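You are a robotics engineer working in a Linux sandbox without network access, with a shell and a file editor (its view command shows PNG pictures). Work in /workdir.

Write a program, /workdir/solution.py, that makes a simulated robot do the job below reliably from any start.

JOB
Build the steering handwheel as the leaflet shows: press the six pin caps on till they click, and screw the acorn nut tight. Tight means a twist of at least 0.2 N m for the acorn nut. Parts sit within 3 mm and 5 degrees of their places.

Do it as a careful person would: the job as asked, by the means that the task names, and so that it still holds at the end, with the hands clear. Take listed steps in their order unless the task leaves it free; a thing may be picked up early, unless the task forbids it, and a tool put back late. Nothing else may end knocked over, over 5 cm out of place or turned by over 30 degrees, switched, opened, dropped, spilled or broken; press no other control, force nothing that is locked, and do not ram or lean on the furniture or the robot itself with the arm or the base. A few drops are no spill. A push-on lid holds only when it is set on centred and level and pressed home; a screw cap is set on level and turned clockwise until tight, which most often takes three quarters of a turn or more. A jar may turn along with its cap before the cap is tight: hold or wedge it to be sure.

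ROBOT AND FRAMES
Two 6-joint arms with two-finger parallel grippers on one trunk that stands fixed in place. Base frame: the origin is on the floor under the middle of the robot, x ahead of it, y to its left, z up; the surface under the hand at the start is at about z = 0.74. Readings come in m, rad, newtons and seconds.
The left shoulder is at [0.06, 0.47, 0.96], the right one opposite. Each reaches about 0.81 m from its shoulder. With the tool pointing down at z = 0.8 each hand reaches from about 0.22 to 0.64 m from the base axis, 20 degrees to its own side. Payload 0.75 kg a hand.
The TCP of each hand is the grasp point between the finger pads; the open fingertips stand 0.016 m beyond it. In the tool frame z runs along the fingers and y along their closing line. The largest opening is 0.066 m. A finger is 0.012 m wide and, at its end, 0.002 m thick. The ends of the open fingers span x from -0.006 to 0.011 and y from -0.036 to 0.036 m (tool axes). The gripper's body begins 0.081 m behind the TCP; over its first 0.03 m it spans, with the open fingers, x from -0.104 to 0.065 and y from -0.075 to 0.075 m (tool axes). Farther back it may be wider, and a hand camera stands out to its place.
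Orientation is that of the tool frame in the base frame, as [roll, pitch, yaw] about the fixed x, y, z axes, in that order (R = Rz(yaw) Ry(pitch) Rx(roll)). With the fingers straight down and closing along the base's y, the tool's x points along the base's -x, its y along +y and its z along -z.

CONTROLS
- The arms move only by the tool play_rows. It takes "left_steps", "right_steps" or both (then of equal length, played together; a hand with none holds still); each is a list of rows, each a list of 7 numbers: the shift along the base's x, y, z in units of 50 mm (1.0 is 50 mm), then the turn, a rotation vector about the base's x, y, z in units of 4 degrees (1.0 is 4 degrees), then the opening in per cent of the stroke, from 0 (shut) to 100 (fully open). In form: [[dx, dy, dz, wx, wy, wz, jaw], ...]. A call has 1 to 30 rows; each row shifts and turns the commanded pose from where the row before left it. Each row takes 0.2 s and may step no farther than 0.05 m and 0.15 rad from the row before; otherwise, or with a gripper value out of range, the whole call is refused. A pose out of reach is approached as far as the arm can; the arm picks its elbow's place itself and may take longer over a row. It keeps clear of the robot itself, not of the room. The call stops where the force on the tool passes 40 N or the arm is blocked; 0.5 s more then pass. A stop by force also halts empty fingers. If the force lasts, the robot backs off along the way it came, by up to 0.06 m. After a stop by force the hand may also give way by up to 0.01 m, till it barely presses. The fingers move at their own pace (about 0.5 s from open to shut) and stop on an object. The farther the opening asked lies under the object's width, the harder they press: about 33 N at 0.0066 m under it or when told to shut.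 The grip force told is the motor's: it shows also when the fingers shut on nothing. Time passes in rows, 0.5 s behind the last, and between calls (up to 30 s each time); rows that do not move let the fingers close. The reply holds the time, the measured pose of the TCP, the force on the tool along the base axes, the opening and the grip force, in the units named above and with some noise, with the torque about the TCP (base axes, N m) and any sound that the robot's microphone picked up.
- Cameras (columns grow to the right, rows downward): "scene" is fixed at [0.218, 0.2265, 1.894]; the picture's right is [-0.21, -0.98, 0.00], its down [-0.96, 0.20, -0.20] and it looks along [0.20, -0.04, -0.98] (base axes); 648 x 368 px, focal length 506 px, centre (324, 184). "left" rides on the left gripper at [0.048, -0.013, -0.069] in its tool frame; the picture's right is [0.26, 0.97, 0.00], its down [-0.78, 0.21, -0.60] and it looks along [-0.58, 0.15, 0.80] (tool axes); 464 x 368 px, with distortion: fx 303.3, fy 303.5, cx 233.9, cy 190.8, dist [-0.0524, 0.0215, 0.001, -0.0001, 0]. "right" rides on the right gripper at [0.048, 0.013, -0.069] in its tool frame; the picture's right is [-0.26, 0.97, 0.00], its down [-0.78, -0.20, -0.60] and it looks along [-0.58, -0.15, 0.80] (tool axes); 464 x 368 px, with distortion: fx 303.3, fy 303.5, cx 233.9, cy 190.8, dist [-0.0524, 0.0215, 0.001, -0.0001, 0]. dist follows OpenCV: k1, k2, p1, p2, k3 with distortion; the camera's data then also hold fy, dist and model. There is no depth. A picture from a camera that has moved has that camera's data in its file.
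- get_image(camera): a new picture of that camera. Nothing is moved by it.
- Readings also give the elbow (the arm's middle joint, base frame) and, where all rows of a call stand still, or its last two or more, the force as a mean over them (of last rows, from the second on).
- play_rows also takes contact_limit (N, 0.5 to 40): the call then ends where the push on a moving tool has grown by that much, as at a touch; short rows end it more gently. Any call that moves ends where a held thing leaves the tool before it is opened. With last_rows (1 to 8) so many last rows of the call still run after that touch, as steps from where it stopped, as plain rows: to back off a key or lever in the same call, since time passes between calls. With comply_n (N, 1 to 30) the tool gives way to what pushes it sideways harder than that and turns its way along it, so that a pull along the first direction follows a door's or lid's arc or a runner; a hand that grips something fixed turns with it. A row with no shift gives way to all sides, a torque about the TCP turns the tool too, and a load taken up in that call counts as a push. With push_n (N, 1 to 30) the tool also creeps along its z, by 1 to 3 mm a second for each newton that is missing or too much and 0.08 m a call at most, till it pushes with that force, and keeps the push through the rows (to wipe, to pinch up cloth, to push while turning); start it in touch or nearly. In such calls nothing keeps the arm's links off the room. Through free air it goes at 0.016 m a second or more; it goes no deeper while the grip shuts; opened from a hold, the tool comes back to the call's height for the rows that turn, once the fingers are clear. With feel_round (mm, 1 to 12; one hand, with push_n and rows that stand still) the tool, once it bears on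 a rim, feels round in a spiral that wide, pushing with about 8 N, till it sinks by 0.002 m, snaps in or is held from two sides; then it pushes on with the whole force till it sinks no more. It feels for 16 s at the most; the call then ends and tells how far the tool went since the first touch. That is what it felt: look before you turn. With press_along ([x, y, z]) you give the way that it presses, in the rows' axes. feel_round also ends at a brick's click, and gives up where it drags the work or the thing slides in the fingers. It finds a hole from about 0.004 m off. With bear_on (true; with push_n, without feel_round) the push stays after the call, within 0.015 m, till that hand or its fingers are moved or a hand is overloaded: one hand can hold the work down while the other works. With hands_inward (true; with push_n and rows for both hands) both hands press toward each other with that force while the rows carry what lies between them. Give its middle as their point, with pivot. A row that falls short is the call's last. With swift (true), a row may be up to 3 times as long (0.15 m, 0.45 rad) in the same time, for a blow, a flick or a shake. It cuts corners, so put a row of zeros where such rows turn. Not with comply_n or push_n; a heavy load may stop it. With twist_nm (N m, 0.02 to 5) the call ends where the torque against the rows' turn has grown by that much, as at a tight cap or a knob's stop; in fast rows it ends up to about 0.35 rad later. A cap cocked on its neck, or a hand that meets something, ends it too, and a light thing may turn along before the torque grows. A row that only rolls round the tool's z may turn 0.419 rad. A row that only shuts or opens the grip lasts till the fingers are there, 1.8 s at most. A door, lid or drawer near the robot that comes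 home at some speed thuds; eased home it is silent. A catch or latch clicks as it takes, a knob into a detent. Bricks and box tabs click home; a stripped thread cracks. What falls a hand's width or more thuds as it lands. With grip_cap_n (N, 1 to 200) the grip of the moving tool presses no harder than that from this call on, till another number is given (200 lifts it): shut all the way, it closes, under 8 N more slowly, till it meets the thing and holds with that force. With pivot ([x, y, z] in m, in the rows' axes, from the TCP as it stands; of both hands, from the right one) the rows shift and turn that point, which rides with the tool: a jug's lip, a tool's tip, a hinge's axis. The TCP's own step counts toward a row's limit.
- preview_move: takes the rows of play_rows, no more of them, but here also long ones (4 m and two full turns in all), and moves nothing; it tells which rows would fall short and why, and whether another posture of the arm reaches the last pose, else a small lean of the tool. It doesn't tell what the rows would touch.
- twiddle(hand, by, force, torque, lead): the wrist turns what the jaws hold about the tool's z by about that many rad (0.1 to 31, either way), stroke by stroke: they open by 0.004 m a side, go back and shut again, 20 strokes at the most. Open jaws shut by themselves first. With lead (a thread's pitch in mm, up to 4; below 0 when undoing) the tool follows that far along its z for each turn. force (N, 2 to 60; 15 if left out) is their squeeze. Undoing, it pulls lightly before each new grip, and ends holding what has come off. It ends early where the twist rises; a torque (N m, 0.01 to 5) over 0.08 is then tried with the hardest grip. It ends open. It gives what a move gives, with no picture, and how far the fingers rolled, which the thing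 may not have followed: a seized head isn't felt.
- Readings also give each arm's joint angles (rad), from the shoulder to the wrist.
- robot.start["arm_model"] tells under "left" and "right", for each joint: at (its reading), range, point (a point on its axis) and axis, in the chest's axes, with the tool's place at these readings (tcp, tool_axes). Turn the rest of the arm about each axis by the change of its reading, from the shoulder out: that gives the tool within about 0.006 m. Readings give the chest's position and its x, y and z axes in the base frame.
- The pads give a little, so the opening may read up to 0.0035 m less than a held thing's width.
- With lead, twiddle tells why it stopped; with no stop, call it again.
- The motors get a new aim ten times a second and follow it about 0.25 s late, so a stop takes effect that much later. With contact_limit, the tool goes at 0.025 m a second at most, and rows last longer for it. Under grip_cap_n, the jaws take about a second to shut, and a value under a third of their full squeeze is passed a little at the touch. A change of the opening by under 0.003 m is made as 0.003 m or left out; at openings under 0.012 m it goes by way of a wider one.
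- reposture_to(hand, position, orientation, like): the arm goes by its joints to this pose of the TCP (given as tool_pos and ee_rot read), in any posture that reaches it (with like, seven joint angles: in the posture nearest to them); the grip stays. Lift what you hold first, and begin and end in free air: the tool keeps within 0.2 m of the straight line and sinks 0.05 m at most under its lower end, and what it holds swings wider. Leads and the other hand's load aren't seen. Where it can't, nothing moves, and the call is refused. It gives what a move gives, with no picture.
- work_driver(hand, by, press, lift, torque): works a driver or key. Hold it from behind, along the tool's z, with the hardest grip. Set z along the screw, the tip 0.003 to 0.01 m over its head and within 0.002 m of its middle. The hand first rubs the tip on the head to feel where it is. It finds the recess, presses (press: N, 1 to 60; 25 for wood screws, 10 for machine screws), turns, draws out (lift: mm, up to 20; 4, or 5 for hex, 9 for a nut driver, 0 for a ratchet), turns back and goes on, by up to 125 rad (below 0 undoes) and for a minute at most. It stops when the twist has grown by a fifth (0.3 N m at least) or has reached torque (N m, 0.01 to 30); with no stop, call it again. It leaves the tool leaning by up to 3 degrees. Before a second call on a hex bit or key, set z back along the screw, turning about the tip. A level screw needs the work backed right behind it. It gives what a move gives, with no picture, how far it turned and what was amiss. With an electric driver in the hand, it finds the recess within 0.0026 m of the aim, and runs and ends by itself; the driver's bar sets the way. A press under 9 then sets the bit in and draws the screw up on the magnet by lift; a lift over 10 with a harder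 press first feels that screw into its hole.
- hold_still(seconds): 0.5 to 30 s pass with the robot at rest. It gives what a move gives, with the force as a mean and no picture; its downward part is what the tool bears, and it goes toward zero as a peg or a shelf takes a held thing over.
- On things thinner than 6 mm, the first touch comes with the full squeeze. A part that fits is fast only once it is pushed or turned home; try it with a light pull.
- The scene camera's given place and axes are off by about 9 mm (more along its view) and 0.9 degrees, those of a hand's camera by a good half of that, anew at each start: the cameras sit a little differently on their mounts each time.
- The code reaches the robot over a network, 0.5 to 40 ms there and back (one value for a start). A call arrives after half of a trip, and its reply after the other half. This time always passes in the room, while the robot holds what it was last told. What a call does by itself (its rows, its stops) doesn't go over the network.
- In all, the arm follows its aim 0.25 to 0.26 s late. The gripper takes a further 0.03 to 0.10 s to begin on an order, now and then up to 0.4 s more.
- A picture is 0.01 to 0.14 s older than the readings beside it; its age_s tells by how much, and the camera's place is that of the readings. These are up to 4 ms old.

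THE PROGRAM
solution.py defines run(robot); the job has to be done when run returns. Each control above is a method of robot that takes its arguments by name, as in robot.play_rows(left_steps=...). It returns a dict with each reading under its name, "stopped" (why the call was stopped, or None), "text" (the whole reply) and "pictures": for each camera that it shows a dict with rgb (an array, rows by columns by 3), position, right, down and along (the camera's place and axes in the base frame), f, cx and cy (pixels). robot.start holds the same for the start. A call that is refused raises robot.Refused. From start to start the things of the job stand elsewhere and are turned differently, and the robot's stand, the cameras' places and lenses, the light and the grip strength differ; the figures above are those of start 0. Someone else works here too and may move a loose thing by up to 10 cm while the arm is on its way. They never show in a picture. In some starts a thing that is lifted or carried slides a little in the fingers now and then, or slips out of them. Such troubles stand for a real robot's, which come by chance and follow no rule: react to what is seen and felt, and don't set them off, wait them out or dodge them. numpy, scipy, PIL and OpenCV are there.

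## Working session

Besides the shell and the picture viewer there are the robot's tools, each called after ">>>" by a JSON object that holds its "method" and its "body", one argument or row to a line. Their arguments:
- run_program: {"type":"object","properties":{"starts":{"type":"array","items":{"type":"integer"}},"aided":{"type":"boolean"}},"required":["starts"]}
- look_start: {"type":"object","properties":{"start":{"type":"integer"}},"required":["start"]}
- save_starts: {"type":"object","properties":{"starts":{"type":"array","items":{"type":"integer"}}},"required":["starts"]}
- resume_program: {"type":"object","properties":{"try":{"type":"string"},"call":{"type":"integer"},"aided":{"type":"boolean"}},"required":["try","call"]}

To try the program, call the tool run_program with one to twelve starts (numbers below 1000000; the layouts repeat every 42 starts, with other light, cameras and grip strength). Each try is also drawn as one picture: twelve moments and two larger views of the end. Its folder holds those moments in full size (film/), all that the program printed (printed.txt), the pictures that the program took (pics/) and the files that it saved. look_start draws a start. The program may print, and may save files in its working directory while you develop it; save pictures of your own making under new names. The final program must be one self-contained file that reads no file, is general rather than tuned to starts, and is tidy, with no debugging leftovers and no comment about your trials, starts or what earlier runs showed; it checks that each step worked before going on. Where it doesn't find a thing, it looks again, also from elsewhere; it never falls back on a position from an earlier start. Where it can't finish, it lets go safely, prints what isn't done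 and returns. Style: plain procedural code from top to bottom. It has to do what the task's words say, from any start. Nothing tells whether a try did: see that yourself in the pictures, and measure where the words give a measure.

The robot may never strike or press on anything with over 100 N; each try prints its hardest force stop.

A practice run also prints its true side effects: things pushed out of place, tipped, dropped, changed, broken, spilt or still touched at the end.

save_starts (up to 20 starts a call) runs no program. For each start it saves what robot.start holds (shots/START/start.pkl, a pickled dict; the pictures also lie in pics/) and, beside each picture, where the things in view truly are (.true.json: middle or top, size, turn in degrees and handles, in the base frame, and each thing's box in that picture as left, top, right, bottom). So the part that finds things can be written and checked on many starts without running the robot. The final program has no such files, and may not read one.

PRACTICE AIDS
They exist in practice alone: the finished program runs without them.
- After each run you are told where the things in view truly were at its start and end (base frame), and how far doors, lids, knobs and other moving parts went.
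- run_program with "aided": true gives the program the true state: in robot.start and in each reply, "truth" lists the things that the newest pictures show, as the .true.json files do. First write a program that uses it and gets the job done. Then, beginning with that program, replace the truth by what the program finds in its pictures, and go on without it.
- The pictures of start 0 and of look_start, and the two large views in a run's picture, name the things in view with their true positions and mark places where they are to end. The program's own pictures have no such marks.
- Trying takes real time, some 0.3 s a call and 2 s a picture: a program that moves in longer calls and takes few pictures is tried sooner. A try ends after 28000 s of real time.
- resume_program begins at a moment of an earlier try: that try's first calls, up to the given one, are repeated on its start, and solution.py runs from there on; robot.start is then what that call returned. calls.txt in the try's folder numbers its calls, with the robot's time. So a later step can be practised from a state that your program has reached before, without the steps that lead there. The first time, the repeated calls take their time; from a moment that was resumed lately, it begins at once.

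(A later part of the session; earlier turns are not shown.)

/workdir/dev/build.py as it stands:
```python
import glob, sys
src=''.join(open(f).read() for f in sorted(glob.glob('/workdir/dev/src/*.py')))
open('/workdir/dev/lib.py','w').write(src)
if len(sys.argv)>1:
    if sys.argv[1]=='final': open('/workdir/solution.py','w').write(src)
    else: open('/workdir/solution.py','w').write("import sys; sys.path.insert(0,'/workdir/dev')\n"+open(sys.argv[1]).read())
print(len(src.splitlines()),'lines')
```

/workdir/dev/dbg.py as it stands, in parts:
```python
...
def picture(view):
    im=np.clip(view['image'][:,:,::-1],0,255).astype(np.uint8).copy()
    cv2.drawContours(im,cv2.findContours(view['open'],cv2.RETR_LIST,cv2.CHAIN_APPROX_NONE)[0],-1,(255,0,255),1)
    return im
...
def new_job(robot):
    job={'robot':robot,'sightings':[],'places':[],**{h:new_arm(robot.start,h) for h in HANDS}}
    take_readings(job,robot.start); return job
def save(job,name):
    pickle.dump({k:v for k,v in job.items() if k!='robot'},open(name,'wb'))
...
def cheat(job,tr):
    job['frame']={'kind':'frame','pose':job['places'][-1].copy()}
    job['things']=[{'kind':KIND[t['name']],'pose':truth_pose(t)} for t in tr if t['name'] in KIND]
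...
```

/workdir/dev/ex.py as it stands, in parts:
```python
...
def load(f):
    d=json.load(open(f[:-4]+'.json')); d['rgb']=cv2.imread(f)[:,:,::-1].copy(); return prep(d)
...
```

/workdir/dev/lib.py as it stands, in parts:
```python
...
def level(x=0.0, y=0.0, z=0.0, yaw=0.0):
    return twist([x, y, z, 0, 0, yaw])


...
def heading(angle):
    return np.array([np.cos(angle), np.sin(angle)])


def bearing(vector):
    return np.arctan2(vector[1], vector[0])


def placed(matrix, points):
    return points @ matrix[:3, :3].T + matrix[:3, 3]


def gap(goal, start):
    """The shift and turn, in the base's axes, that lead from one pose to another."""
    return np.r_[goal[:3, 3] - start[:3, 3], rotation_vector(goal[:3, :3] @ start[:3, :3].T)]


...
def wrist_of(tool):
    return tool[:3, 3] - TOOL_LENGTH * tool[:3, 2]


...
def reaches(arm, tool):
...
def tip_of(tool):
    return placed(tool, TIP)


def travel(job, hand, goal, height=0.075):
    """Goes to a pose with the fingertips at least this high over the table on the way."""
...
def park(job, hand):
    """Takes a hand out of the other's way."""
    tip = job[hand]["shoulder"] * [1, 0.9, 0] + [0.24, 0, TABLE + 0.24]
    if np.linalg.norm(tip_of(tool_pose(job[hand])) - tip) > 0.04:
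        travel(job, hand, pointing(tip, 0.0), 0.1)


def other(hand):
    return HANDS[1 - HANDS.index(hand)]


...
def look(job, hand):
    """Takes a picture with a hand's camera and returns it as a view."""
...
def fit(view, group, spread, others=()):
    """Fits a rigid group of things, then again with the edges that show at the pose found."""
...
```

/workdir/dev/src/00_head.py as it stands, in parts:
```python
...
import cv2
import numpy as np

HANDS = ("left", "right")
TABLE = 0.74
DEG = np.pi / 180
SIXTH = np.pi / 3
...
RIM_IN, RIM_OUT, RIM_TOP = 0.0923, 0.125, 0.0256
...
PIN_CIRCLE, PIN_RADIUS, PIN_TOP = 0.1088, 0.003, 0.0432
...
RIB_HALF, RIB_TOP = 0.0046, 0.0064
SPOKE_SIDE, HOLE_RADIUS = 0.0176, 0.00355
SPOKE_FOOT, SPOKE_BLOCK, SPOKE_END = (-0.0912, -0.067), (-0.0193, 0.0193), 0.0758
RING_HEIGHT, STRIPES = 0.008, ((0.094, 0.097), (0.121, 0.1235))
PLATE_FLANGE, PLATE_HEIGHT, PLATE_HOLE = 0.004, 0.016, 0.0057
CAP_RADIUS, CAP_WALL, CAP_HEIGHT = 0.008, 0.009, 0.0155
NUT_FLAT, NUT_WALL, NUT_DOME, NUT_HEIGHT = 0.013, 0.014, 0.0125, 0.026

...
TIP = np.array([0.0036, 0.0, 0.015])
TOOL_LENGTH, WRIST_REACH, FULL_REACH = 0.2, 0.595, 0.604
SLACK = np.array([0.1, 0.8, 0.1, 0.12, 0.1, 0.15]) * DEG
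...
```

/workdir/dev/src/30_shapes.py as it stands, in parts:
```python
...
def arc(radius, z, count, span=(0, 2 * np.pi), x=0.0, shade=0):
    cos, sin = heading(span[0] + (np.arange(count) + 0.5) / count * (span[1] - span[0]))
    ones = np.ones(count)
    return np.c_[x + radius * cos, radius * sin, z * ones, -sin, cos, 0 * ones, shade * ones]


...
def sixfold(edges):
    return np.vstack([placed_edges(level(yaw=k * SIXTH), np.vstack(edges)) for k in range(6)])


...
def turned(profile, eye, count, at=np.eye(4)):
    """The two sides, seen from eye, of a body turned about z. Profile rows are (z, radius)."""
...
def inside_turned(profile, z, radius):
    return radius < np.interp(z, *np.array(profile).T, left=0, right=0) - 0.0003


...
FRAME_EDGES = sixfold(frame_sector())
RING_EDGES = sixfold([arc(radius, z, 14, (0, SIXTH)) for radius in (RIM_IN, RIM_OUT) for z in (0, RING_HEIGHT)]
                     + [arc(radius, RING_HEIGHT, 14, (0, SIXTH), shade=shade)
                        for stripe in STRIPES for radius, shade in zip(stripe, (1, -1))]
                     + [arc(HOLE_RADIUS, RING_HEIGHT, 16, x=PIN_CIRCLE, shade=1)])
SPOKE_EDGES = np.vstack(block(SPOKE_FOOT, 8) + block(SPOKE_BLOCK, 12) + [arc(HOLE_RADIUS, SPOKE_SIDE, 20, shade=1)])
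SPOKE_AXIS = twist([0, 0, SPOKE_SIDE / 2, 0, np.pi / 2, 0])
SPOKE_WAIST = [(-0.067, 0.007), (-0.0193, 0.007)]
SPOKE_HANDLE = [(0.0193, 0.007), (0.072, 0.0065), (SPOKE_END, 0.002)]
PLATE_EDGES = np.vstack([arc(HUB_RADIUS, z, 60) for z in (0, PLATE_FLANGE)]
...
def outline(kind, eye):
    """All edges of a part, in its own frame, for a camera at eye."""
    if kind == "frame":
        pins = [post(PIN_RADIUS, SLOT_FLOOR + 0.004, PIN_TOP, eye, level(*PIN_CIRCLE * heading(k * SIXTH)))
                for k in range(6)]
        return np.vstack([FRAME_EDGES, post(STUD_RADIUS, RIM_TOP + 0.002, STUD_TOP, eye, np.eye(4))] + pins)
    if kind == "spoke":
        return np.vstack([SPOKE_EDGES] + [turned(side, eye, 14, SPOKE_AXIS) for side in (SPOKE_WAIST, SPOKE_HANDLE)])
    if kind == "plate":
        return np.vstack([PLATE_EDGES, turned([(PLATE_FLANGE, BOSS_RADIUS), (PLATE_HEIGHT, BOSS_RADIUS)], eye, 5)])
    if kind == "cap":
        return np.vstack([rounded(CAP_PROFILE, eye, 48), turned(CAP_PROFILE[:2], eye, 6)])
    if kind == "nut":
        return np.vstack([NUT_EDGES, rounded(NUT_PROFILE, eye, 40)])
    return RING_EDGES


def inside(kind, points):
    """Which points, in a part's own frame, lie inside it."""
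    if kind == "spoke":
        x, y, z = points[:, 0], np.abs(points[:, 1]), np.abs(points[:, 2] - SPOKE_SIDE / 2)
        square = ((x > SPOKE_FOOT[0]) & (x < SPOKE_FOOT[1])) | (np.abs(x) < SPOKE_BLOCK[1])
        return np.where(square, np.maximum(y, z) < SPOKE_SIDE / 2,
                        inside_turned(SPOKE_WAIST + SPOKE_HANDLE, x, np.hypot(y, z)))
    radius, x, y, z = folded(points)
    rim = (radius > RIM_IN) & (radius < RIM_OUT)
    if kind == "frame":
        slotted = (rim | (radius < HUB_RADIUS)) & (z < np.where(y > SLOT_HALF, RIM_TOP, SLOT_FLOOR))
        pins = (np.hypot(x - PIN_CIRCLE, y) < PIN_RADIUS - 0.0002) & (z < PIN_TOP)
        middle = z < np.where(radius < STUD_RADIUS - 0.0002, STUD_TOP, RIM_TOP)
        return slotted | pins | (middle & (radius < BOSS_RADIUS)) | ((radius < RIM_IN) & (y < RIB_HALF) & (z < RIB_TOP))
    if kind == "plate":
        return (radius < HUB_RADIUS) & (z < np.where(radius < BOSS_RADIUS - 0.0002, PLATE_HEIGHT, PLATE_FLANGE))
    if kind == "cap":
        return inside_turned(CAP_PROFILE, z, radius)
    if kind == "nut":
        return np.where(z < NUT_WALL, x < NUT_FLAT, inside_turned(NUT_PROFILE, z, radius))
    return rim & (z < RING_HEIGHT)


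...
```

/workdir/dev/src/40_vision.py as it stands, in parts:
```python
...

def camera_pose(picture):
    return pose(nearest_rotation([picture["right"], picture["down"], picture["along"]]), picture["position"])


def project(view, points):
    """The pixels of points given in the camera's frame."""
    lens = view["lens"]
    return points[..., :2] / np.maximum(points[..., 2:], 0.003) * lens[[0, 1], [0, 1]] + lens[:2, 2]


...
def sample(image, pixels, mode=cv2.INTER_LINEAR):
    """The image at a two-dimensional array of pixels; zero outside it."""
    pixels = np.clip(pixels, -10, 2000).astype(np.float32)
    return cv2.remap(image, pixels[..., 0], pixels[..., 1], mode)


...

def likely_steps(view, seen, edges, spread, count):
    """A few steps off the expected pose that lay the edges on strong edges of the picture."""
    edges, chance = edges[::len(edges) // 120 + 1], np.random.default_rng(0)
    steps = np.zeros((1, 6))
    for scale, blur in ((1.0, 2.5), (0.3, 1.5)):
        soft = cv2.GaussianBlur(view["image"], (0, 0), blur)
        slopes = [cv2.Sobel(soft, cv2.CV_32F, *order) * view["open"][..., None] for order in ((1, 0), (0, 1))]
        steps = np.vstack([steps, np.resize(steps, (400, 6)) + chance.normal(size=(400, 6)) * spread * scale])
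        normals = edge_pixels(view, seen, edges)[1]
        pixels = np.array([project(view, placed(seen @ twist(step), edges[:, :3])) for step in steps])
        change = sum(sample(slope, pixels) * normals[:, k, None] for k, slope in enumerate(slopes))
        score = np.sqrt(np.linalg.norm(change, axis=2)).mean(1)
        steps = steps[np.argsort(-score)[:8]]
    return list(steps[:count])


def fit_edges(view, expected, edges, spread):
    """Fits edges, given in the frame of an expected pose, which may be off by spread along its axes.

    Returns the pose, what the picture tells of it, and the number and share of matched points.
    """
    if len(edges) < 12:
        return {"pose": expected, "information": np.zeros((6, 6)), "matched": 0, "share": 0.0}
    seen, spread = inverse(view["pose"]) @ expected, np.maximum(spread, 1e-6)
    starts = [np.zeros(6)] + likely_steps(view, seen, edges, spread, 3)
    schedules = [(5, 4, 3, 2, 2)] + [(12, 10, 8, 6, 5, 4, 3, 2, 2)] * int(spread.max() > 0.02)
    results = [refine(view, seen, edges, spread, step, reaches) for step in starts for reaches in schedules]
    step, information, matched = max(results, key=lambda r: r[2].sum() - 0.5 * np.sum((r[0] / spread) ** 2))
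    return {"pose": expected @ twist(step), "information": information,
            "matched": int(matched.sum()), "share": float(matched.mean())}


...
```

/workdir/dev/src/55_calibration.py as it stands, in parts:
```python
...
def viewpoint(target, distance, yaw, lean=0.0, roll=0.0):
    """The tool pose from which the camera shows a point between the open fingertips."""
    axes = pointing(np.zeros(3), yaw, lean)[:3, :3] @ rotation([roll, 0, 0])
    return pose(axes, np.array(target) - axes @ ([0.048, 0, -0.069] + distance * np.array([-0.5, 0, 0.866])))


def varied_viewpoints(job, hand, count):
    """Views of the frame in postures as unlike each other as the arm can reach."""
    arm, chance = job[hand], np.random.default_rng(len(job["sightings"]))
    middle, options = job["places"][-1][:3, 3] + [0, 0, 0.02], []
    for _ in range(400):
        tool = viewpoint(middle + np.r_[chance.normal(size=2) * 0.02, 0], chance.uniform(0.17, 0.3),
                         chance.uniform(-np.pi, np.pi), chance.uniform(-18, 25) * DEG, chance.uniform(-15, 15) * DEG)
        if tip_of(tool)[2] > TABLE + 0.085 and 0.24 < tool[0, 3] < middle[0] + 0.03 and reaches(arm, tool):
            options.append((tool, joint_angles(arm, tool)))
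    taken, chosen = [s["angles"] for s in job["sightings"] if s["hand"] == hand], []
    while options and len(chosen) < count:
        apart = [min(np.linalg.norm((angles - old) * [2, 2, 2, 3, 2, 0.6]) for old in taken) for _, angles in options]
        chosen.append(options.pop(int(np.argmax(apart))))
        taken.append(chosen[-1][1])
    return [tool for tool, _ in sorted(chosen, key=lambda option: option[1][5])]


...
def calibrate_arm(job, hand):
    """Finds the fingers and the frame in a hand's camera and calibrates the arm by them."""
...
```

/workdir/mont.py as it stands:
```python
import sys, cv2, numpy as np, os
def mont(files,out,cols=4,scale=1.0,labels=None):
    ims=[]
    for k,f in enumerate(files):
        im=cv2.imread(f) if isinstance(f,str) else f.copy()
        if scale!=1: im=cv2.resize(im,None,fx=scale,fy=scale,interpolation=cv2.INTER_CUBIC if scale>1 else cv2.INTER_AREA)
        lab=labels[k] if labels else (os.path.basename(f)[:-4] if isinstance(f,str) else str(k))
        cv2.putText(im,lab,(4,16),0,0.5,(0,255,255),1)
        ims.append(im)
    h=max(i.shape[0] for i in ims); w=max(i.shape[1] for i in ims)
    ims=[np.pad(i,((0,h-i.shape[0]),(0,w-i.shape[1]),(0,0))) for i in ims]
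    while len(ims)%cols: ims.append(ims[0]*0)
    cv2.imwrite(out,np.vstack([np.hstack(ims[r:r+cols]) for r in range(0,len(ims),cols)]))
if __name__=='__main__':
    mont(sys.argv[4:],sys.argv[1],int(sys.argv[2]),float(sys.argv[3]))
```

View /workdir/tmp/b.png

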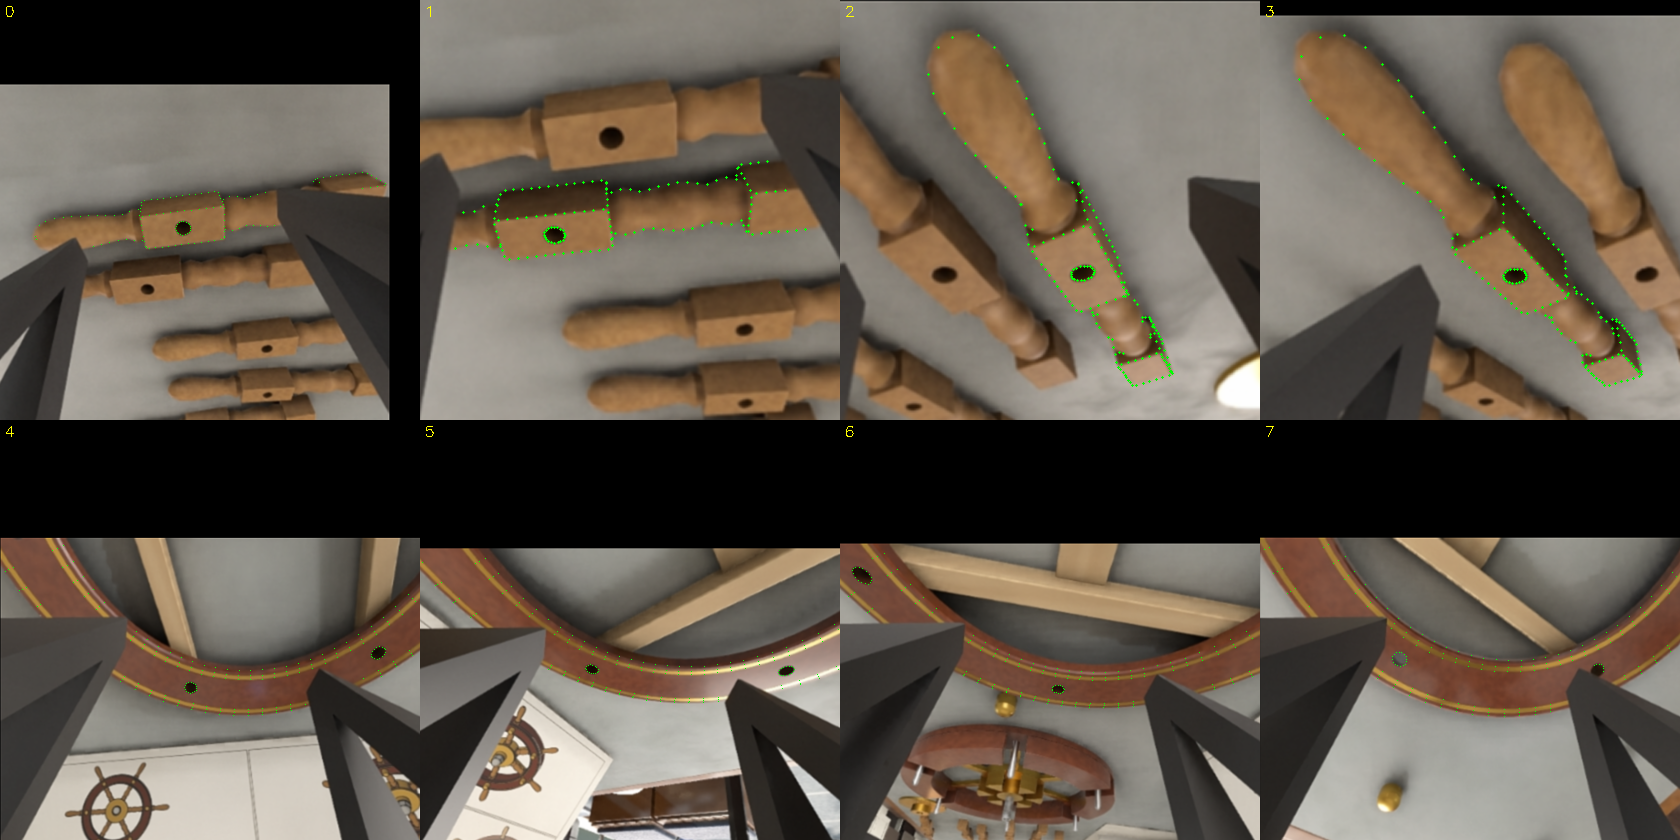

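```bash
cd /workdir/dev; python - <<'E'
p='src/00_head.py'; s=open(p).read()
s=s.replace("SPOKE_SIDE, HOLE_RADIUS = 0.0176, 0.00355","SPOKE_SIDE, HOLE_RADIUS = 0.0177, 0.0036")
s=s.replace("(-0.0912, -0.067), (-0.0193, 0.0193), 0.0758","(-0.091, -0.0668), (-0.0195, 0.0195), 0.076")
s=s.replace("((0.094, 0.097), (0.121, 0.1235))","((0.0952, 0.0978), (0.1197, 0.1224))")
s=s.replace("0.008, 0.009, 0.0155","0.0078, 0.0092, 0.0158").replace("0.013, 0.014, 0.0125, 0.026","0.013, 0.0142, 0.01235, 0.0265")
open(p,'w').write(s)
p='src/30_shapes.py'; s=open(p).read()
s=s.replace('''RING_EDGES = sixfold([arc(radius, z, 14, (0, SIXTH)) for radius in (RIM_IN, RIM_OUT) for z in (0, RING_HEIGHT)]''','''RING_EDGES = sixfold([arc(radius, z, 14, (0, SIXTH)) for radius in (RIM_IN + 0.0005, RIM_OUT - 0.0005)
                      for z in (0, RING_HEIGHT)]''')
s=s.replace("[arc(HOLE_RADIUS, RING_HEIGHT, 16, x=PIN_CIRCLE, shade=1)]","[arc(HOLE_RADIUS, RING_HEIGHT, 24, x=PIN_CIRCLE)]")
s=s.replace("[arc(HOLE_RADIUS, SPOKE_SIDE, 20, shade=1)]","[arc(HOLE_RADIUS, SPOKE_SIDE, 20)]")
s=s.replace('''SPOKE_WAIST = [(-0.067, 0.007), (-0.0193, 0.007)]
SPOKE_HANDLE = [(0.0193, 0.007), (0.072, 0.0065), (SPOKE_END, 0.002)]''','''SPOKE_WAIST = np.array([(-66.8, 7), (-61, 8.4), (-55, 6.8), (-47, 8.5), (-40, 8.1), (-32, 6.5), (-25.5, 8.4),
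                        (-19.5, 7.1)]) / 1000
SPOKE_HANDLE = np.array([(19.5, 7.1), (24, 8.4), (27, 6.3), (32, 5.9), (45, 7.8), (58, 8.8), (68, 8.3), (73, 6.2),
                         (76, 1)]) / 1000''')
s=s.replace("inside_turned(SPOKE_WAIST + SPOKE_HANDLE,","inside_turned(np.vstack([SPOKE_WAIST, SPOKE_HANDLE]),")
s=s.replace("turned(side, eye, 14, SPOKE_AXIS)","turned(side, eye, 20, SPOKE_AXIS)")
open(p,'w').write(s)
E
python build.py; cat > t27.py <<'E'
from dbg import *
import time,collections
vs=pickle.load(open('../runs/012_start1/views.pkl','rb'))
rng=np.random.default_rng(1); res=collections.defaultdict(list); t0=time.time(); n=0
for v in vs:
    th=v['thing']; k=th['kind']; turn=0 if k in('cap','plate') else 3*DEG if k!='nut' else 8*DEG
    sp=(.004,.004,.001,.003,.003,turn); R=[]
    for i in range(8):
        T=th['pose']@level(*rng.normal(size=2)*.003,0,rng.normal()*turn*.7); R.append(fit(v,[{**th,'pose':T}],sp)); n+=1
    best=max(R,key=lambda r:r['matched'])
    ok=[np.linalg.norm(gap(r['pose'],best['pose'])[:2])<.0008 and (turn==0 or abs(gap(r['pose'],best['pose'])[5])<2*DEG) for r in R]
    res[k].append('%d/8 q%.2f bad%.2f'%(sum(ok),best['share'],max([r['share'] for r,o in zip(R,ok) if not o] or [0])))
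for k in res: print(k,res[k])
print((time.time()-t0)/n)
E
python t27.py
```

```text
960 lines
cap ['8/8 q0.87 bad0.00', '7/8 q0.97 bad0.43', '8/8 q0.98 bad0.00', '8/8 q0.88 bad0.00', '8/8 q0.92 bad0.00', '8/8 q0.95 bad0.00']
nut ['6/8 q0.68 bad0.41', '8/8 q0.83 bad0.00', '7/8 q0.77 bad0.18', '8/8 q0.64 bad0.00', '8/8 q0.83 bad0.00', '1/8 q0.76 bad0.46', '8/8 q0.70 bad0.00']
ring ['8/8 q0.94 bad0.00', '8/8 q0.95 bad0.00', '8/8 q0.98 bad0.00', '7/8 q0.87 bad0.82', '8/8 q0.91 bad0.00', '6/8 q0.83 bad0.28']
spoke ['6/8 q0.95 bad0.30', '7/8 q0.93 bad0.32', '6/8 q0.95 bad0.31', '7/8 q0.93 bad0.31', '8/8 q0.96 bad0.00', '8/8 q0.97 bad0.00', '8/8 q0.93 bad0.00']
plate ['7/8 q0.82 bad0.17', '8/8 q0.87 bad0.00', '8/8 q0.78 bad0.00', '7/8 q0.81 bad0.13', '8/8 q0.80 bad0.00', '8/8 q0.94 bad0.00', '8/8 q0.86 bad0.00']
0.07868848876519637
```

```bash
cd /workdir/dev; python - <<'E'
p='src/40_vision.py'; s=open(p).read()
a=s.index("def likely_steps"); b=s.index("def fit_edges")
s=s[:a]+'''def edge_directions(view, blur):
    """The way that the picture's edges run, as doubled angles, about as long for faint as for strong ones."""
    if blur not in view:
        soft = cv2.GaussianBlur(view["image"], (0, 0), blur) @ VIVID
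        right, down = (cv2.Sobel(soft, cv2.CV_32F, *order) for order in ((1, 0), (0, 1)))
        doubled = np.dstack([(right ** 2 - down ** 2).sum(2), 2 * (right * down).sum(2)])
        strength = np.linalg.norm(doubled, axis=2, keepdims=True)
        view[blur] = doubled / (strength + 30) ** 0.85 * view["open"][..., None]
    return view[blur]


def likely_steps(view, seen, edges, spread, count):
    """A few unlike steps off the expected pose that lay the edges along edges of the picture."""
    edges, chance = edges[::len(edges) // 120 + 1], np.random.default_rng(0)
    steps = np.zeros((1, 6))
    for scale, blur in ((1.1, 2.0), (0.25, 1.0)):
        steps = np.vstack([steps, np.resize(steps, (1200, 6)) + chance.normal(size=(1200, 6)) * spread * scale])
        turns = Rotation.from_rotvec(steps[:, 3:]).as_matrix().transpose(0, 2, 1)
        pixels, ahead = (project(view, placed(seen, points @ turns + steps[:, None, :3]))
                         for points in (edges[:, :3], edges[:, :3] + 1e-4 * edges[:, 3:6]))
        doubled = heading(2 * bearing((ahead - pixels).T)).T
        score = -(sample(edge_directions(view, blur), pixels) * doubled).sum(2).mean(1)
        best = []
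        for _ in range(count):
            best.append(score.argmax())
            score[np.linalg.norm(pixels - pixels[best[-1]], axis=2).mean(1) < 3] = -np.inf
        steps = steps[best]
    return list(steps)


'''+s[b:]
s=s.replace("likely_steps(view, seen, edges, spread, 3)","likely_steps(view, seen, edges, spread, 4)")
s=s.replace('''
def camera_pose(picture):''','''
# Turns red, green and blue into brightness and two strengthened colour differences.
VIVID = np.array([[0.3, 1.5, 0], [0.4, -1.5, 1.5], [0.3, 0, -1.5]], np.float32)


def camera_pose(picture):''')
open(p,'w').write(s)
p='src/00_head.py'; s=open(p).read()
s=s.replace("import numpy as np\n","import numpy as np\nfrom scipy.spatial.transform import Rotation\n")
open(p,'w').write(s)
E
python build.py; python t27.py
```

```text
979 lines
cap ['8/8 q0.88 bad0.00', '8/8 q0.97 bad0.00', '8/8 q0.98 bad0.00', '8/8 q0.90 bad0.00', '8/8 q0.92 bad0.00', '8/8 q0.95 bad0.00']
nut ['8/8 q0.67 bad0.00', '8/8 q0.82 bad0.00', '8/8 q0.77 bad0.00', '8/8 q0.63 bad0.00', '8/8 q0.83 bad0.00', '8/8 q0.77 bad0.00', '8/8 q0.70 bad0.00']
ring ['8/8 q0.94 bad0.00', '8/8 q0.95 bad0.00', '8/8 q0.98 bad0.00', '7/8 q0.88 bad0.82', '8/8 q0.91 bad0.00', '8/8 q0.83 bad0.00']
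spoke ['8/8 q0.95 bad0.00', '8/8 q0.93 bad0.00', '8/8 q0.95 bad0.00', '8/8 q0.93 bad0.00', '8/8 q0.96 bad0.00', '8/8 q0.97 bad0.00', '8/8 q0.92 bad0.00']
plate ['8/8 q0.82 bad0.00', '8/8 q0.87 bad0.00', '8/8 q0.78 bad0.00', '8/8 q0.81 bad0.00', '8/8 q0.80 bad0.00', '8/8 q0.93 bad0.00', '8/8 q0.86 bad0.00']
0.09438263828104193
```

```bash
cd /workdir/dev; python - <<'E'
p='src/55_calibration.py'; s=open(p).read()
s=s.replace('''def varied_viewpoints(''','''def viewpoint_over(job, hand, spot, distance):
    """The viewpoint in reach that looks most steeply at a spot of the table; None if there is none."""
    arm = job[hand]
    outward = bearing(spot[:2] - arm["shoulder"][:2])
    options = [(lean + 0.1 * abs(turn), lean, turn) for lean in range(-15, 36, 10) for turn in range(-135, 136, 45)]
    for _, lean, turn in sorted(options):
        tool = viewpoint(np.r_[spot[:2], TABLE + 0.01], distance, outward + turn * DEG, lean * DEG)
        if tip_of(tool)[2] > TABLE + 0.06 and min(tool[0, 3], wrist_of(tool)[0]) > NEAREST and reaches(arm, tool):
            return tool
    return None


def varied_viewpoints(''')
open(p,'w').write(s)
p='src/00_head.py'; s=open(p).read()
s=s.replace("TOOL_LENGTH, WRIST_REACH, FULL_REACH = 0.2, 0.595, 0.604","TOOL_LENGTH, WRIST_REACH, FULL_REACH, NEAREST = 0.2, 0.595, 0.604, 0.22")
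open(p,'w').write(s)
E
cat > p5.py <<'E'
from dbg import *
def run(robot):
    job=new_job(robot); views=[]
    for h in HANDS[::-1]: print(calibrate_arm(job,h),end=' ')
    cheat(job,robot.start['truth']); c=job['places'][-1][:2,3]
    for h,s in zip(HANDS,(1,-1)):
        park(job,other(h))
        for x,y in [(.3,.06),(.5,.1),(.53,.3),(.3,.24),(.3,.42),(.5,.5),(.3,.6)]:
            g=viewpoint_over(job,h,np.array([x,c[1]+s*y]),.29)
            if g is None: print('none',h,x,y); continue
            travel(job,h,g,.12); v=look(job,h); v['image']=v['image'].astype(np.float16); views.append(v)
    save(job,'job.pkl'); pickle.dump(views,open('views.pkl','wb'))
E
python build.py p5.py
```

```text
991 lines
```

>>> {"method": "run_program", "body": {
  "starts": [0,3,8,12,16,21,25,30],
  "aided": true
}}

```text
start 0: the program ran to its end; ended at 103 s after 80 calls; force stops 0; side effects: none; picture: runs/013_start0/film.png
truly, at the start (base frame, m): wheel frame middle [0.475, 0.12, 0.767], turned -90.0 degrees; wheel spoke middle [0.338, -0.21, 0.749], turned -93.0 degrees; wheel spoke middle [0.395, -0.245, 0.749], turned -103.0 degrees; wheel spoke middle [0.477, -0.23, 0.749], turned -90.0 degrees; wheel spoke middle [0.29, -0.23, 0.749], turned 94.0 degrees; wheel spoke middle [0.535, -0.055, 0.749], turned 2.0 degrees; wheel spoke middle [0.569, -0.175, 0.749], turned -103.0 degrees; face ring middle [0.474, 0.505, 0.758], turned -67.0 degrees; hub plate middle [0.332, -0.05, 0.748], turned -90.0 degrees; pin cap middle [0.432, 0.275, 0.748], turned 133.0 degrees; pin cap middle [0.308, 0.274, 0.748], turned 156.0 degrees; pin cap middle [0.276, 0.466, 0.748], turned 170.0 degrees; pin cap middle [0.636, 0.194, 0.748], turned -97.0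 degrees; pin cap middle [0.477, 0.277, 0.748], turned -50.0 degrees; pin cap middle [0.376, 0.291, 0.748], turned -129.0 degrees; acorn nut middle [0.686, 0.156, 0.753], turned -103.0 degrees
truly, at the end (base frame, m): wheel frame middle [0.475, 0.12, 0.767], turned -90.0 degrees; wheel spoke middle [0.338, -0.21, 0.749], turned -93.0 degrees; wheel spoke middle [0.395, -0.245, 0.749], turned -103.0 degrees; wheel spoke middle [0.477, -0.23, 0.749], turned -90.0 degrees; wheel spoke middle [0.29, -0.23, 0.749], turned 94.0 degrees; wheel spoke middle [0.535, -0.055, 0.749], turned 2.0 degrees; wheel spoke middle [0.569, -0.175, 0.749], turned -103.0 degrees; face ring middle [0.474, 0.505, 0.758], turned -67.0 degrees; hub plate middle [0.332, -0.05, 0.748], turned -90.0 degrees; pin cap middle [0.432, 0.275, 0.748], turned 133.0 degrees; pin cap middle [0.308, 0.274, 0.748], turned 156.0 degrees; pin cap middle [0.636, 0.194, 0.748], turned -97.0 degrees; pin cap middle [0.477, 0.277, 0.748], turned -50.0 degrees; pin cap middle [0.376, 0.291, 0.748], turned -129.0 degrees; acorn nut middle [0.686, 0.156, 0.753], turned -103.0 degrees; ring rest middle [0.474, 0.505, 0.747], turned -67.0 degrees
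True True

start 3: the program ran to its end; ended at 89 s after 77 calls; force stops 0; side effects: none; picture: runs/013_start3/film.png
truly, at the start (base frame, m): wheel frame middle [0.59, -0.1, 0.767], turned -92.0 degrees; wheel spoke middle [0.396, -0.37, 0.749], turned -115.0 degrees; wheel spoke middle [0.606, -0.288, 0.749], turned -6.0 degrees; wheel spoke middle [0.572, -0.422, 0.749], turned -87.0 degrees; wheel spoke middle [0.496, -0.41, 0.749], turned 95.0 degrees; wheel spoke middle [0.638, -0.486, 0.749], turned -73.0 degrees; wheel spoke middle [0.705, -0.425, 0.749], turned -92.0 degrees; face ring middle [0.58, 0.26, 0.758], turned -90.0 degrees; hub plate middle [0.396, -0.159, 0.748], turned 1.0 degrees; pin cap middle [0.411, 0.337, 0.748], turned -25.0 degrees; pin cap middle [0.393, 0.22, 0.748], turned -141.0 degrees; pin cap middle [0.378, -0.086, 0.748], turned 157.0 degrees; pin cap middle [0.405, 0.022, 0.748], turned -152.0 degrees; pin cap middle [0.645, 0.072, 0.748], turned -169.0 degrees; pin cap middle [0.397, 0.424, 0.748], turned -75.0 degrees; acorn nut middle [0.45, 0.088, 0.753], turned 105.0 degrees
truly, at the end (base frame, m): wheel frame middle [0.59, -0.1, 0.767], turned -92.0 degrees; wheel spoke middle [0.396, -0.37, 0.749], turned -115.0 degrees; wheel spoke middle [0.606, -0.288, 0.749], turned -6.0 degrees; wheel spoke middle [0.572, -0.422, 0.749], turned -87.0 degrees; wheel spoke middle [0.496, -0.41, 0.749], turned 95.0 degrees; wheel spoke middle [0.638, -0.486, 0.749], turned -73.0 degrees; wheel spoke middle [0.705, -0.425, 0.749], turned -92.0 degrees; face ring middle [0.58, 0.26, 0.758], turned -90.0 degrees; hub plate middle [0.396, -0.159, 0.748], turned 1.0 degrees; pin cap middle [0.411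, 0.337, 0.748], turned -25.0 degrees; pin cap middle [0.393, 0.22, 0.748], turned -141.0 degrees; pin cap middle [0.378, -0.086, 0.748], turned 157.0 degrees; pin cap middle [0.405, 0.022, 0.748], turned -152.0 degrees; pin cap middle [0.645, 0.072, 0.748], turned -169.0 degrees; pin cap middle [0.397, 0.424, 0.748], turned -75.0 degrees; acorn nut middle [0.45, 0.088, 0.753], turned 105.0 degrees
True True

start 8: the program ran to its end; ended at 92 s after 79 calls; force stops 0; side effects: none; picture: runs/013_start8/film.png
truly, at the start (base frame, m): wheel frame middle [0.53, -0.04, 0.767], turned -88.0 degrees; wheel spoke middle [0.315, -0.352, 0.749], turned 91.0 degrees; wheel spoke middle [0.4, -0.423, 0.749], turned 117.0 degrees; wheel spoke middle [0.477, -0.364, 0.749], turned -90.0 degrees; wheel spoke middle [0.523, -0.359, 0.749], turned -97.0 degrees; wheel spoke middle [0.632, -0.355, 0.749], turned -79.0 degrees; wheel spoke middle [0.581, -0.205, 0.749], turned 172.0 degrees; face ring middle [0.546, 0.284, 0.758], turned -92.0 degrees; hub plate middle [0.393, -0.239, 0.748], turned 82.0 degrees; pin cap middle [0.337, 0.221, 0.748], turned -143.0 degrees; pin cap middle [0.341, 0.429, 0.748], turned 155.0 degrees; pin cap middle [0.355, 0.358, 0.748], turned -180.0 degrees; pin cap middle [0.36, 0.098, 0.748], turned -73.0 degrees; pin cap middle [0.351, 0.052, 0.748], turned 150.0 degrees; pin cap middle [0.348, -0.132, 0.748], turned -108.0 degrees; acorn nut middle [0.356, -0.034, 0.753], turned 173.0 degrees
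truly, at the end (base frame, m): wheel frame middle [0.53, -0.04, 0.767], turned -88.0 degrees; wheel spoke middle [0.315, -0.352, 0.749], turned 91.0 degrees; wheel spoke middle [0.4, -0.423, 0.749], turned 117.0 degrees; wheel spoke middle [0.477, -0.364, 0.749], turned -90.0 degrees; wheel spoke middle [0.523, -0.359, 0.749], turned -97.0 degrees; wheel spoke middle [0.632, -0.355, 0.749], turned -79.0 degrees; wheel spoke middle [0.581, -0.205, 0.749], turned 172.0 degrees; face ring middle [0.546, 0.284, 0.758], turned -92.0 degrees; hub plate middle [0.393, -0.239, 0.748], turned 82.0 degrees; pin cap middle [0.337, 0.221, 0.748], turned -143.0 degrees; pin cap middle [0.341, 0.429, 0.748], turned 155.0 degrees; pin cap middle [0.355, 0.358, 0.748], turned -180.0 degrees; pin cap middle [0.36, 0.098, 0.748], turned -73.0 degrees; pin cap middle [0.351, 0.052, 0.748], turned 150.0 degrees; pin cap middle [0.348, -0.132, 0.748], turned -108.0 degrees; acorn nut middle [0.356, -0.034, 0.753], turned 173.0 degrees
True True

start 12: the program ran to its end; ended at 93 s after 79 calls; force stops 0; side effects: none; picture: runs/013_start12/film.png
truly, at the start (base frame, m): wheel frame middle [0.475, -0.18, 0.767], turned -90.0 degrees; wheel spoke middle [0.347, -0.549, 0.749], turned -93.0 degrees; wheel spoke middle [0.295, -0.594, 0.749], turned 92.0 degrees; wheel spoke middle [0.413, -0.431, 0.749], turned 105.0 degrees; wheel spoke middle [0.478, -0.527, 0.749], turned -89.0 degrees; wheel spoke middle [0.55, -0.527, 0.749], turned -95.0 degrees; wheel spoke middle [0.601, -0.51, 0.749], turned -88.0 degrees; face ring middle [0.49, 0.155, 0.758], turned -90.0 degrees; hub plate middle [0.309, -0.368, 0.748], turned -90.0 degrees; pin cap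 middle [0.304, 0.288, 0.748], turned -17.0 degrees; pin cap middle [0.316, 0.229, 0.748], turned -12.0 degrees; pin cap middle [0.285, -0.111, 0.748], turned 81.0 degrees; pin cap middle [0.474, 0.364, 0.748], turned -61.0 degrees; pin cap middle [0.396, 0.347, 0.748], turned -36.0 degrees; pin cap middle [0.367, -0.006, 0.748], turned -136.0 degrees; acorn nut middle [0.643, -0.117, 0.753], turned 9.0 degrees
truly, at the end (base frame, m): wheel frame middle [0.475, -0.18, 0.767], turned -90.0 degrees; wheel spoke middle [0.347, -0.549, 0.749], turned -93.0 degrees; wheel spoke middle [0.295, -0.594, 0.749], turned 92.0 degrees; wheel spoke middle [0.413, -0.431, 0.749], turned 105.0 degrees; wheel spoke middle [0.55, -0.527, 0.749], turned -95.0 degrees; wheel spoke middle [0.601, -0.51, 0.749], turned -88.0 degrees; face ring middle [0.49, 0.155, 0.758], turned -90.0 degrees; hub plate middle [0.309, -0.368, 0.748], turned -90.0 degrees; pin cap middle [0.304, 0.288, 0.748], turned -17.0 degrees; pin cap middle [0.316, 0.229, 0.748], turned -12.0 degrees; pin cap middle [0.285, -0.111, 0.748], turned 81.0 degrees; pin cap middle [0.474, 0.364, 0.748], turned -61.0 degrees; pin cap middle [0.396, 0.347, 0.748], turned -36.0 degrees; pin cap middle [0.367, -0.006, 0.748], turned -136.0 degrees; acorn nut middle [0.643, -0.117, 0.753], turned 9.0 degrees; ring rest middle [0.49, 0.155, 0.747], turned -90.0 degrees
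True True

start 16: the program ran to its end; ended at 79 s after 71 calls; force stops 1, the hardest at 43 N; side effects: none; picture: runs/013_start16/film.png
truly, at the start (base frame, m): wheel frame middle [0.59, -0.126, 0.767], turned 87.0 degrees; wheel spoke middle [0.247, -0.461, 0.749], turned -97.0 degrees; wheel spoke middle [0.307, -0.481, 0.749], turned -88.0 degrees; wheel spoke middle [0.407, -0.416, 0.749], turned -93.0 degrees; wheel spoke middle [0.473, -0.485, 0.749], turned -89.0 degrees; wheel spoke middle [0.31, -0.169, 0.749], turned 123.0 degrees; wheel spoke middle [0.545, -0.389, 0.749], turned 89.0 degrees; face ring middle [0.461, 0.212, 0.758], turned -90.0 degrees; hub plate middle [0.313, -0.31, 0.748], turned -98.0 degrees; pin cap middle [0.326, 0.056, 0.748], turned 153.0 degrees; pin cap middle [0.377, -0.027, 0.748], turned 49.0 degrees; pin cap middle [0.304, 0.268, 0.748], turned -121.0 degrees; pin cap middle [0.286, 0.031, 0.748], turned -123.0 degrees; pin cap middle [0.419, 0.025, 0.748], turned 14.0 degrees; pin cap middle [0.225, 0.107, 0.748], turned 179.0 degrees; acorn nut middle [0.277, 0.138, 0.753], turned 169.0 degrees
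truly, at the end (base frame, m): wheel frame middle [0.59, -0.126, 0.767], turned 87.0 degrees; wheel spoke middle [0.247, -0.461, 0.749], turned -97.0 degrees; wheel spoke middle [0.307, -0.481, 0.749], turned -88.0 degrees; wheel spoke middle [0.407, -0.416, 0.749], turned -93.0 degrees; wheel spoke middle [0.473, -0.485, 0.749], turned -89.0 degrees; wheel spoke middle [0.31, -0.169, 0.749], turned 123.0 degrees; wheel spoke middle [0.545, -0.389, 0.749], turned 89.0 degrees; face ring middle [0.461, 0.212, 0.758], turned -90.0 degrees; hub plate middle [0.313, -0.31, 0.748], turned -98.0 degrees; pin cap middle [0.326, 0.056, 0.748], turned 153.0 degrees; pin cap middle [0.377, -0.027, 0.748], turned 49.0 degrees; pin cap middle [0.304, 0.268, 0.748], turned -121.0 degrees; pin cap middle [0.286, 0.031, 0.748], turned -123.0 degrees; pin cap middle [0.419, 0.025, 0.748], turned 14.0 degrees; pin cap middle [0.225, 0.107, 0.748], turned 179.0 degrees; acorn nut middle [0.277, 0.138, 0.753], turned 169.0 degrees
True True

start 21: the program ran to its end; ended at 95 s after 79 calls; force stops 0; side effects: none; picture: runs/013_start21/film.png
truly, at the start (base frame, m): wheel frame middle [0.551, -0.081, 0.767], turned -180.0 degrees; wheel spoke middle [0.308, -0.52, 0.749], turned -67.0 degrees; wheel spoke middle [0.38, -0.327, 0.749], turned -81.0 degrees; wheel spoke middle [0.447, -0.376, 0.749], turned -93.0 degrees; wheel spoke middle [0.496, -0.316, 0.749], turned -88.0 degrees; wheel spoke middle [0.548, -0.332, 0.749], turned -93.0 degrees; wheel spoke middle [0.604, -0.384, 0.749], turned 80.0 degrees; face ring middle [0.509, 0.264, 0.758], turned -90.0 degrees; hub plate middle [0.349, -0.153, 0.748], turned -82.0 degrees; pin cap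 middle [0.341, 0.309, 0.748], turned -25.0 degrees; pin cap middle [0.326, 0.367, 0.748], turned 87.0 degrees; pin cap middle [0.299, 0.124, 0.748], turned -139.0 degrees; pin cap middle [0.305, -0.018, 0.748], turned 60.0 degrees; pin cap middle [0.344, 0.078, 0.748], turned 99.0 degrees; pin cap middle [0.364, 0.415, 0.748], turned -16.0 degrees; acorn nut middle [0.473, 0.096, 0.753], turned -100.0 degrees
truly, at the end (base frame, m): wheel frame middle [0.551, -0.081, 0.767], turned -180.0 degrees; wheel spoke middle [0.308, -0.52, 0.749], turned -67.0 degrees; wheel spoke middle [0.38, -0.327, 0.749], turned -81.0 degrees; face ring middle [0.509, 0.264, 0.758], turned -90.0 degrees; hub plate middle [0.349, -0.153, 0.748], turned -82.0 degrees; pin cap middle [0.341, 0.309, 0.748], turned -25.0 degrees; pin cap middle [0.326, 0.367, 0.748], turned 87.0 degrees; pin cap middle [0.299, 0.124, 0.748], turned -139.0 degrees; pin cap middle [0.305, -0.018, 0.748], turned 60.0 degrees; pin cap middle [0.344, 0.078, 0.748], turned 99.0 degrees; pin cap middle [0.364, 0.415, 0.748], turned -16.0 degrees; ring rest middle [0.509, 0.264, 0.747], turned -90.0 degrees
True True

start 25: the program ran to its end; ended at 97 s after 79 calls; force stops 0; side effects: none; picture: runs/013_start25/film.png
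truly, at the start (base frame, m): wheel frame middle [0.527, -0.026, 0.767], turned 89.0 degrees; wheel spoke middle [0.301, -0.429, 0.749], turned -110.0 degrees; wheel spoke middle [0.48, -0.211, 0.749], turned 23.0 degrees; wheel spoke middle [0.397, -0.395, 0.749], turned -92.0 degrees; wheel spoke middle [0.442, -0.394, 0.749], turned -85.0 degrees; wheel spoke middle [0.509, -0.396, 0.749], turned -77.0 degrees; wheel spoke middle [0.37, -0.126, 0.749], turned -90.0 degrees; face ring middle [0.46, 0.319, 0.758], turned -96.0 degrees; hub plate middle [0.276, -0.252, 0.748], turned -156.0 degrees; pin cap middle [0.294, 0.432, 0.748], turned 106.0 degrees; pin cap middle [0.343, 0.068, 0.748], turned -56.0 degrees; pin cap middle [0.331, 0.117, 0.748], turned -10.0 degrees; pin cap middle [0.336, 0.006, 0.748], turned -10.0 degrees; pin cap middle [0.231, 0.153, 0.748], turned 35.0 degrees; pin cap middle [0.308, 0.503, 0.748], turned -107.0 degrees; acorn nut middle [0.286, 0.254, 0.753], turned 89.0 degrees
truly, at the end (base frame, m): wheel frame middle [0.527, -0.026, 0.767], turned 89.0 degrees; wheel spoke middle [0.301, -0.429, 0.749], turned -110.0 degrees; wheel spoke middle [0.48, -0.211, 0.749], turned 23.0 degrees; wheel spoke middle [0.397, -0.395, 0.749], turned -92.0 degrees; wheel spoke middle [0.442, -0.394, 0.749], turned -85.0 degrees; wheel spoke middle [0.509, -0.396, 0.749], turned -77.0 degrees; wheel spoke middle [0.37, -0.126, 0.749], turned -90.0 degrees; face ring middle [0.46, 0.319, 0.758], turned -96.0 degrees; hub plate middle [0.276, -0.252, 0.748], turned -156.0 degrees; pin cap middle [0.294, 0.432, 0.748], turned 106.0 degrees; pin cap middle [0.343, 0.068, 0.748], turned -56.0 degrees; pin cap middle [0.331, 0.117, 0.748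], turned -10.0 degrees; pin cap middle [0.336, 0.006, 0.748], turned -10.0 degrees; pin cap middle [0.231, 0.153, 0.748], turned 35.0 degrees; pin cap middle [0.308, 0.503, 0.748], turned -107.0 degrees; acorn nut middle [0.286, 0.254, 0.753], turned 89.0 degrees
True True

start 30: the program ran to its end; ended at 107 s after 87 calls; force stops 0; side effects: none; picture: runs/013_start30/film.png
truly, at the start (base frame, m): wheel frame middle [0.51, -0.18, 0.767], turned -91.0 degrees; wheel spoke middle [0.282, -0.62, 0.749], turned 92.0 degrees; wheel spoke middle [0.371, -0.646, 0.749], turned -67.0 degrees; wheel spoke middle [0.445, -0.526, 0.749], turned 88.0 degrees; wheel spoke middle [0.493, -0.469, 0.749], turned -87.0 degrees; wheel spoke middle [0.544, -0.519, 0.749], turned -83.0 degrees; wheel spoke middle [0.607, -0.551, 0.749], turned -84.0 degrees; face ring middle [0.499, 0.159, 0.758], turned -94.0 degrees; hub plate middle [0.343, -0.402, 0.748], turned -115.0 degrees; pin cap middle [0.305, 0.278, 0.748], turned -155.0 degrees; pin cap middle [0.288, 0.138, 0.748], turned 169.0 degrees; pin cap middle [0.34, -0.012, 0.748], turned -4.0 degrees; pin cap middle [0.451, -0.016, 0.748], turned -108.0 degrees; pin cap middle [0.406, 0.385, 0.748], turned 85.0 degrees; pin cap middle [0.326, -0.14, 0.748], turned -53.0 degrees; acorn nut middle [0.305, 0.067, 0.753], turned -178.0 degrees
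truly, at the end (base frame, m): wheel frame middle [0.481, -0.229, 0.767], turned -91.0 degrees; wheel spoke middle [0.282, -0.62, 0.749], turned 92.0 degrees; wheel spoke middle [0.371, -0.646, 0.749], turned -67.0 degrees; wheel spoke middle [0.607, -0.551, 0.749], turned -84.0 degrees; face ring middle [0.499, 0.159, 0.758], turned -94.0 degrees; pin cap middle [0.305, 0.278, 0.748], turned -155.0 degrees; pin cap middle [0.288, 0.138, 0.748], turned 169.0 degrees; pin cap middle [0.406, 0.385, 0.748], turned 85.0 degrees; acorn nut middle [0.305, 0.067, 0.753], turned -178.0 degrees; ring rest middle [0.499, 0.159, 0.747], turned -94.0 degrees
True False
```

```bash
ls /workdir/runs
```

```text
004_start0
005_start1
005_start19
005_start8
005_start9
006_start1
007_start1
008_start0
009_start1
010_start1
011_start1
012_start1
013_start0
013_start12
013_start16
013_start21
013_start25
013_start3
013_start30
013_start8
```

```bash
cd /workdir/runs/013_start16; cat calls.txt | awk '{printf "%s ", $0; if (NR%6==0) print ""}' | cut -c1-220; ls; cat printed.txt | head; ls pics | head -80 | tr '\n' ' '
```

```text
1 3.0 s play_rows 2 4.9 s play_rows 3 6.0 s play_rows 4 6.0 s get_image 5 7.6 s play_rows 6 7.6 s get_image 
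7 9.1 s play_rows 8 9.1 s get_image 9 10.4 s play_rows 10 10.4 s get_image 11 10.6 s get_image 12 15.5 s play_rows 
13 15.5 s get_image 14 18.2 s play_rows 15 18.2 s get_image 16 20.7 s play_rows 17 20.7 s get_image 18 23.4 s play_rows 
19 23.4 s get_image 20 26.3 s play_rows 21 26.3 s get_image 22 29.0 s play_rows 23 29.0 s get_image 24 32.9 s play_rows 
25 33.0 s get_image 26 36.4 s play_rows 27 39.5 s play_rows 28 40.7 s play_rows 29 40.7 s get_image 30 42.2 s play_rows 
31 42.2 s get_image 32 43.7 s play_rows 33 43.7 s get_image 34 45.2 s play_rows 35 45.2 s get_image 36 45.4 s get_image 
37 47.5 s play_rows 38 47.5 s get_image 39 49.6 s play_rows 40 49.6 s get_image 41 51.1 s play_rows 42 51.1 s get_image 
43 53.8 s play_rows 44 53.8 s get_image 45 55.3 s play_rows 46 55.4 s get_image 47 56.9 s play_rows 48 56.9 s get_image 
49 59.0 s play_rows 50 59.1 s get_image 51 60.6 s play_rows 52 60.6 s get_image 53 62.4 s play_rows 54 62.4 s get_image 
55 64.3 s play_rows 56 64.3 s get_image 57 65.5 s play_rows 58 67.6 s play_rows 59 67.6 s get_image 60 69.4 s play_rows 
61 69.4 s get_image 62 71.1 s play_rows 63 71.1 s get_image 64 73.3 s play_rows 65 73.3 s get_image 66 75.2 s play_rows 
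67 75.3 s get_image 68 77.4 s play_rows 69 77.4 s get_image 70 79.2 s play_rows 71 79.2 s get_image 
calls.txt
film
film.png
job.pkl
pics
printed.txt
solution.py
views.pkl
True True 000_left.json 000_left.png 000_right.json 000_right.png 000_scene.json 000_scene.png 005_right.json 005_right.png 007_right.json 007_right.png 009_right.json 009_right.png 011_right.json 011_right.png 012_right.json 012_right.png 015_right.json 015_right.png 017_right.json 017_right.png 020_right.json 020_right.png 022_right.json 022_right.png 025_right.json 025_right.png 027_right.json 027_right.png 030_right.json 030_right.png 035_left.json 035_left.png 037_left.json 037_left.png 039_left.json 039_left.png 042_left.json 042_left.png 043_left.json 043_left.png 045_left.json 045_left.png 047_left.json 047_left.png 050_left.json 050_left.png 052_left.json 052_left.png 054_left.json 054_left.png 057_left.json 057_left.png 059_left.json 059_left.png 061_left.json 061_left.png 064_left.json 064_left.png 066_left.json 066_left.png 070_right.json 070_right.png 072_right.json 072_right.png 074_right.json 074_right.png 077_right.json 077_right.png 079_right.json 079_right.png 081_right.json 081_right.png 084_right.json 084_right.png 
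```

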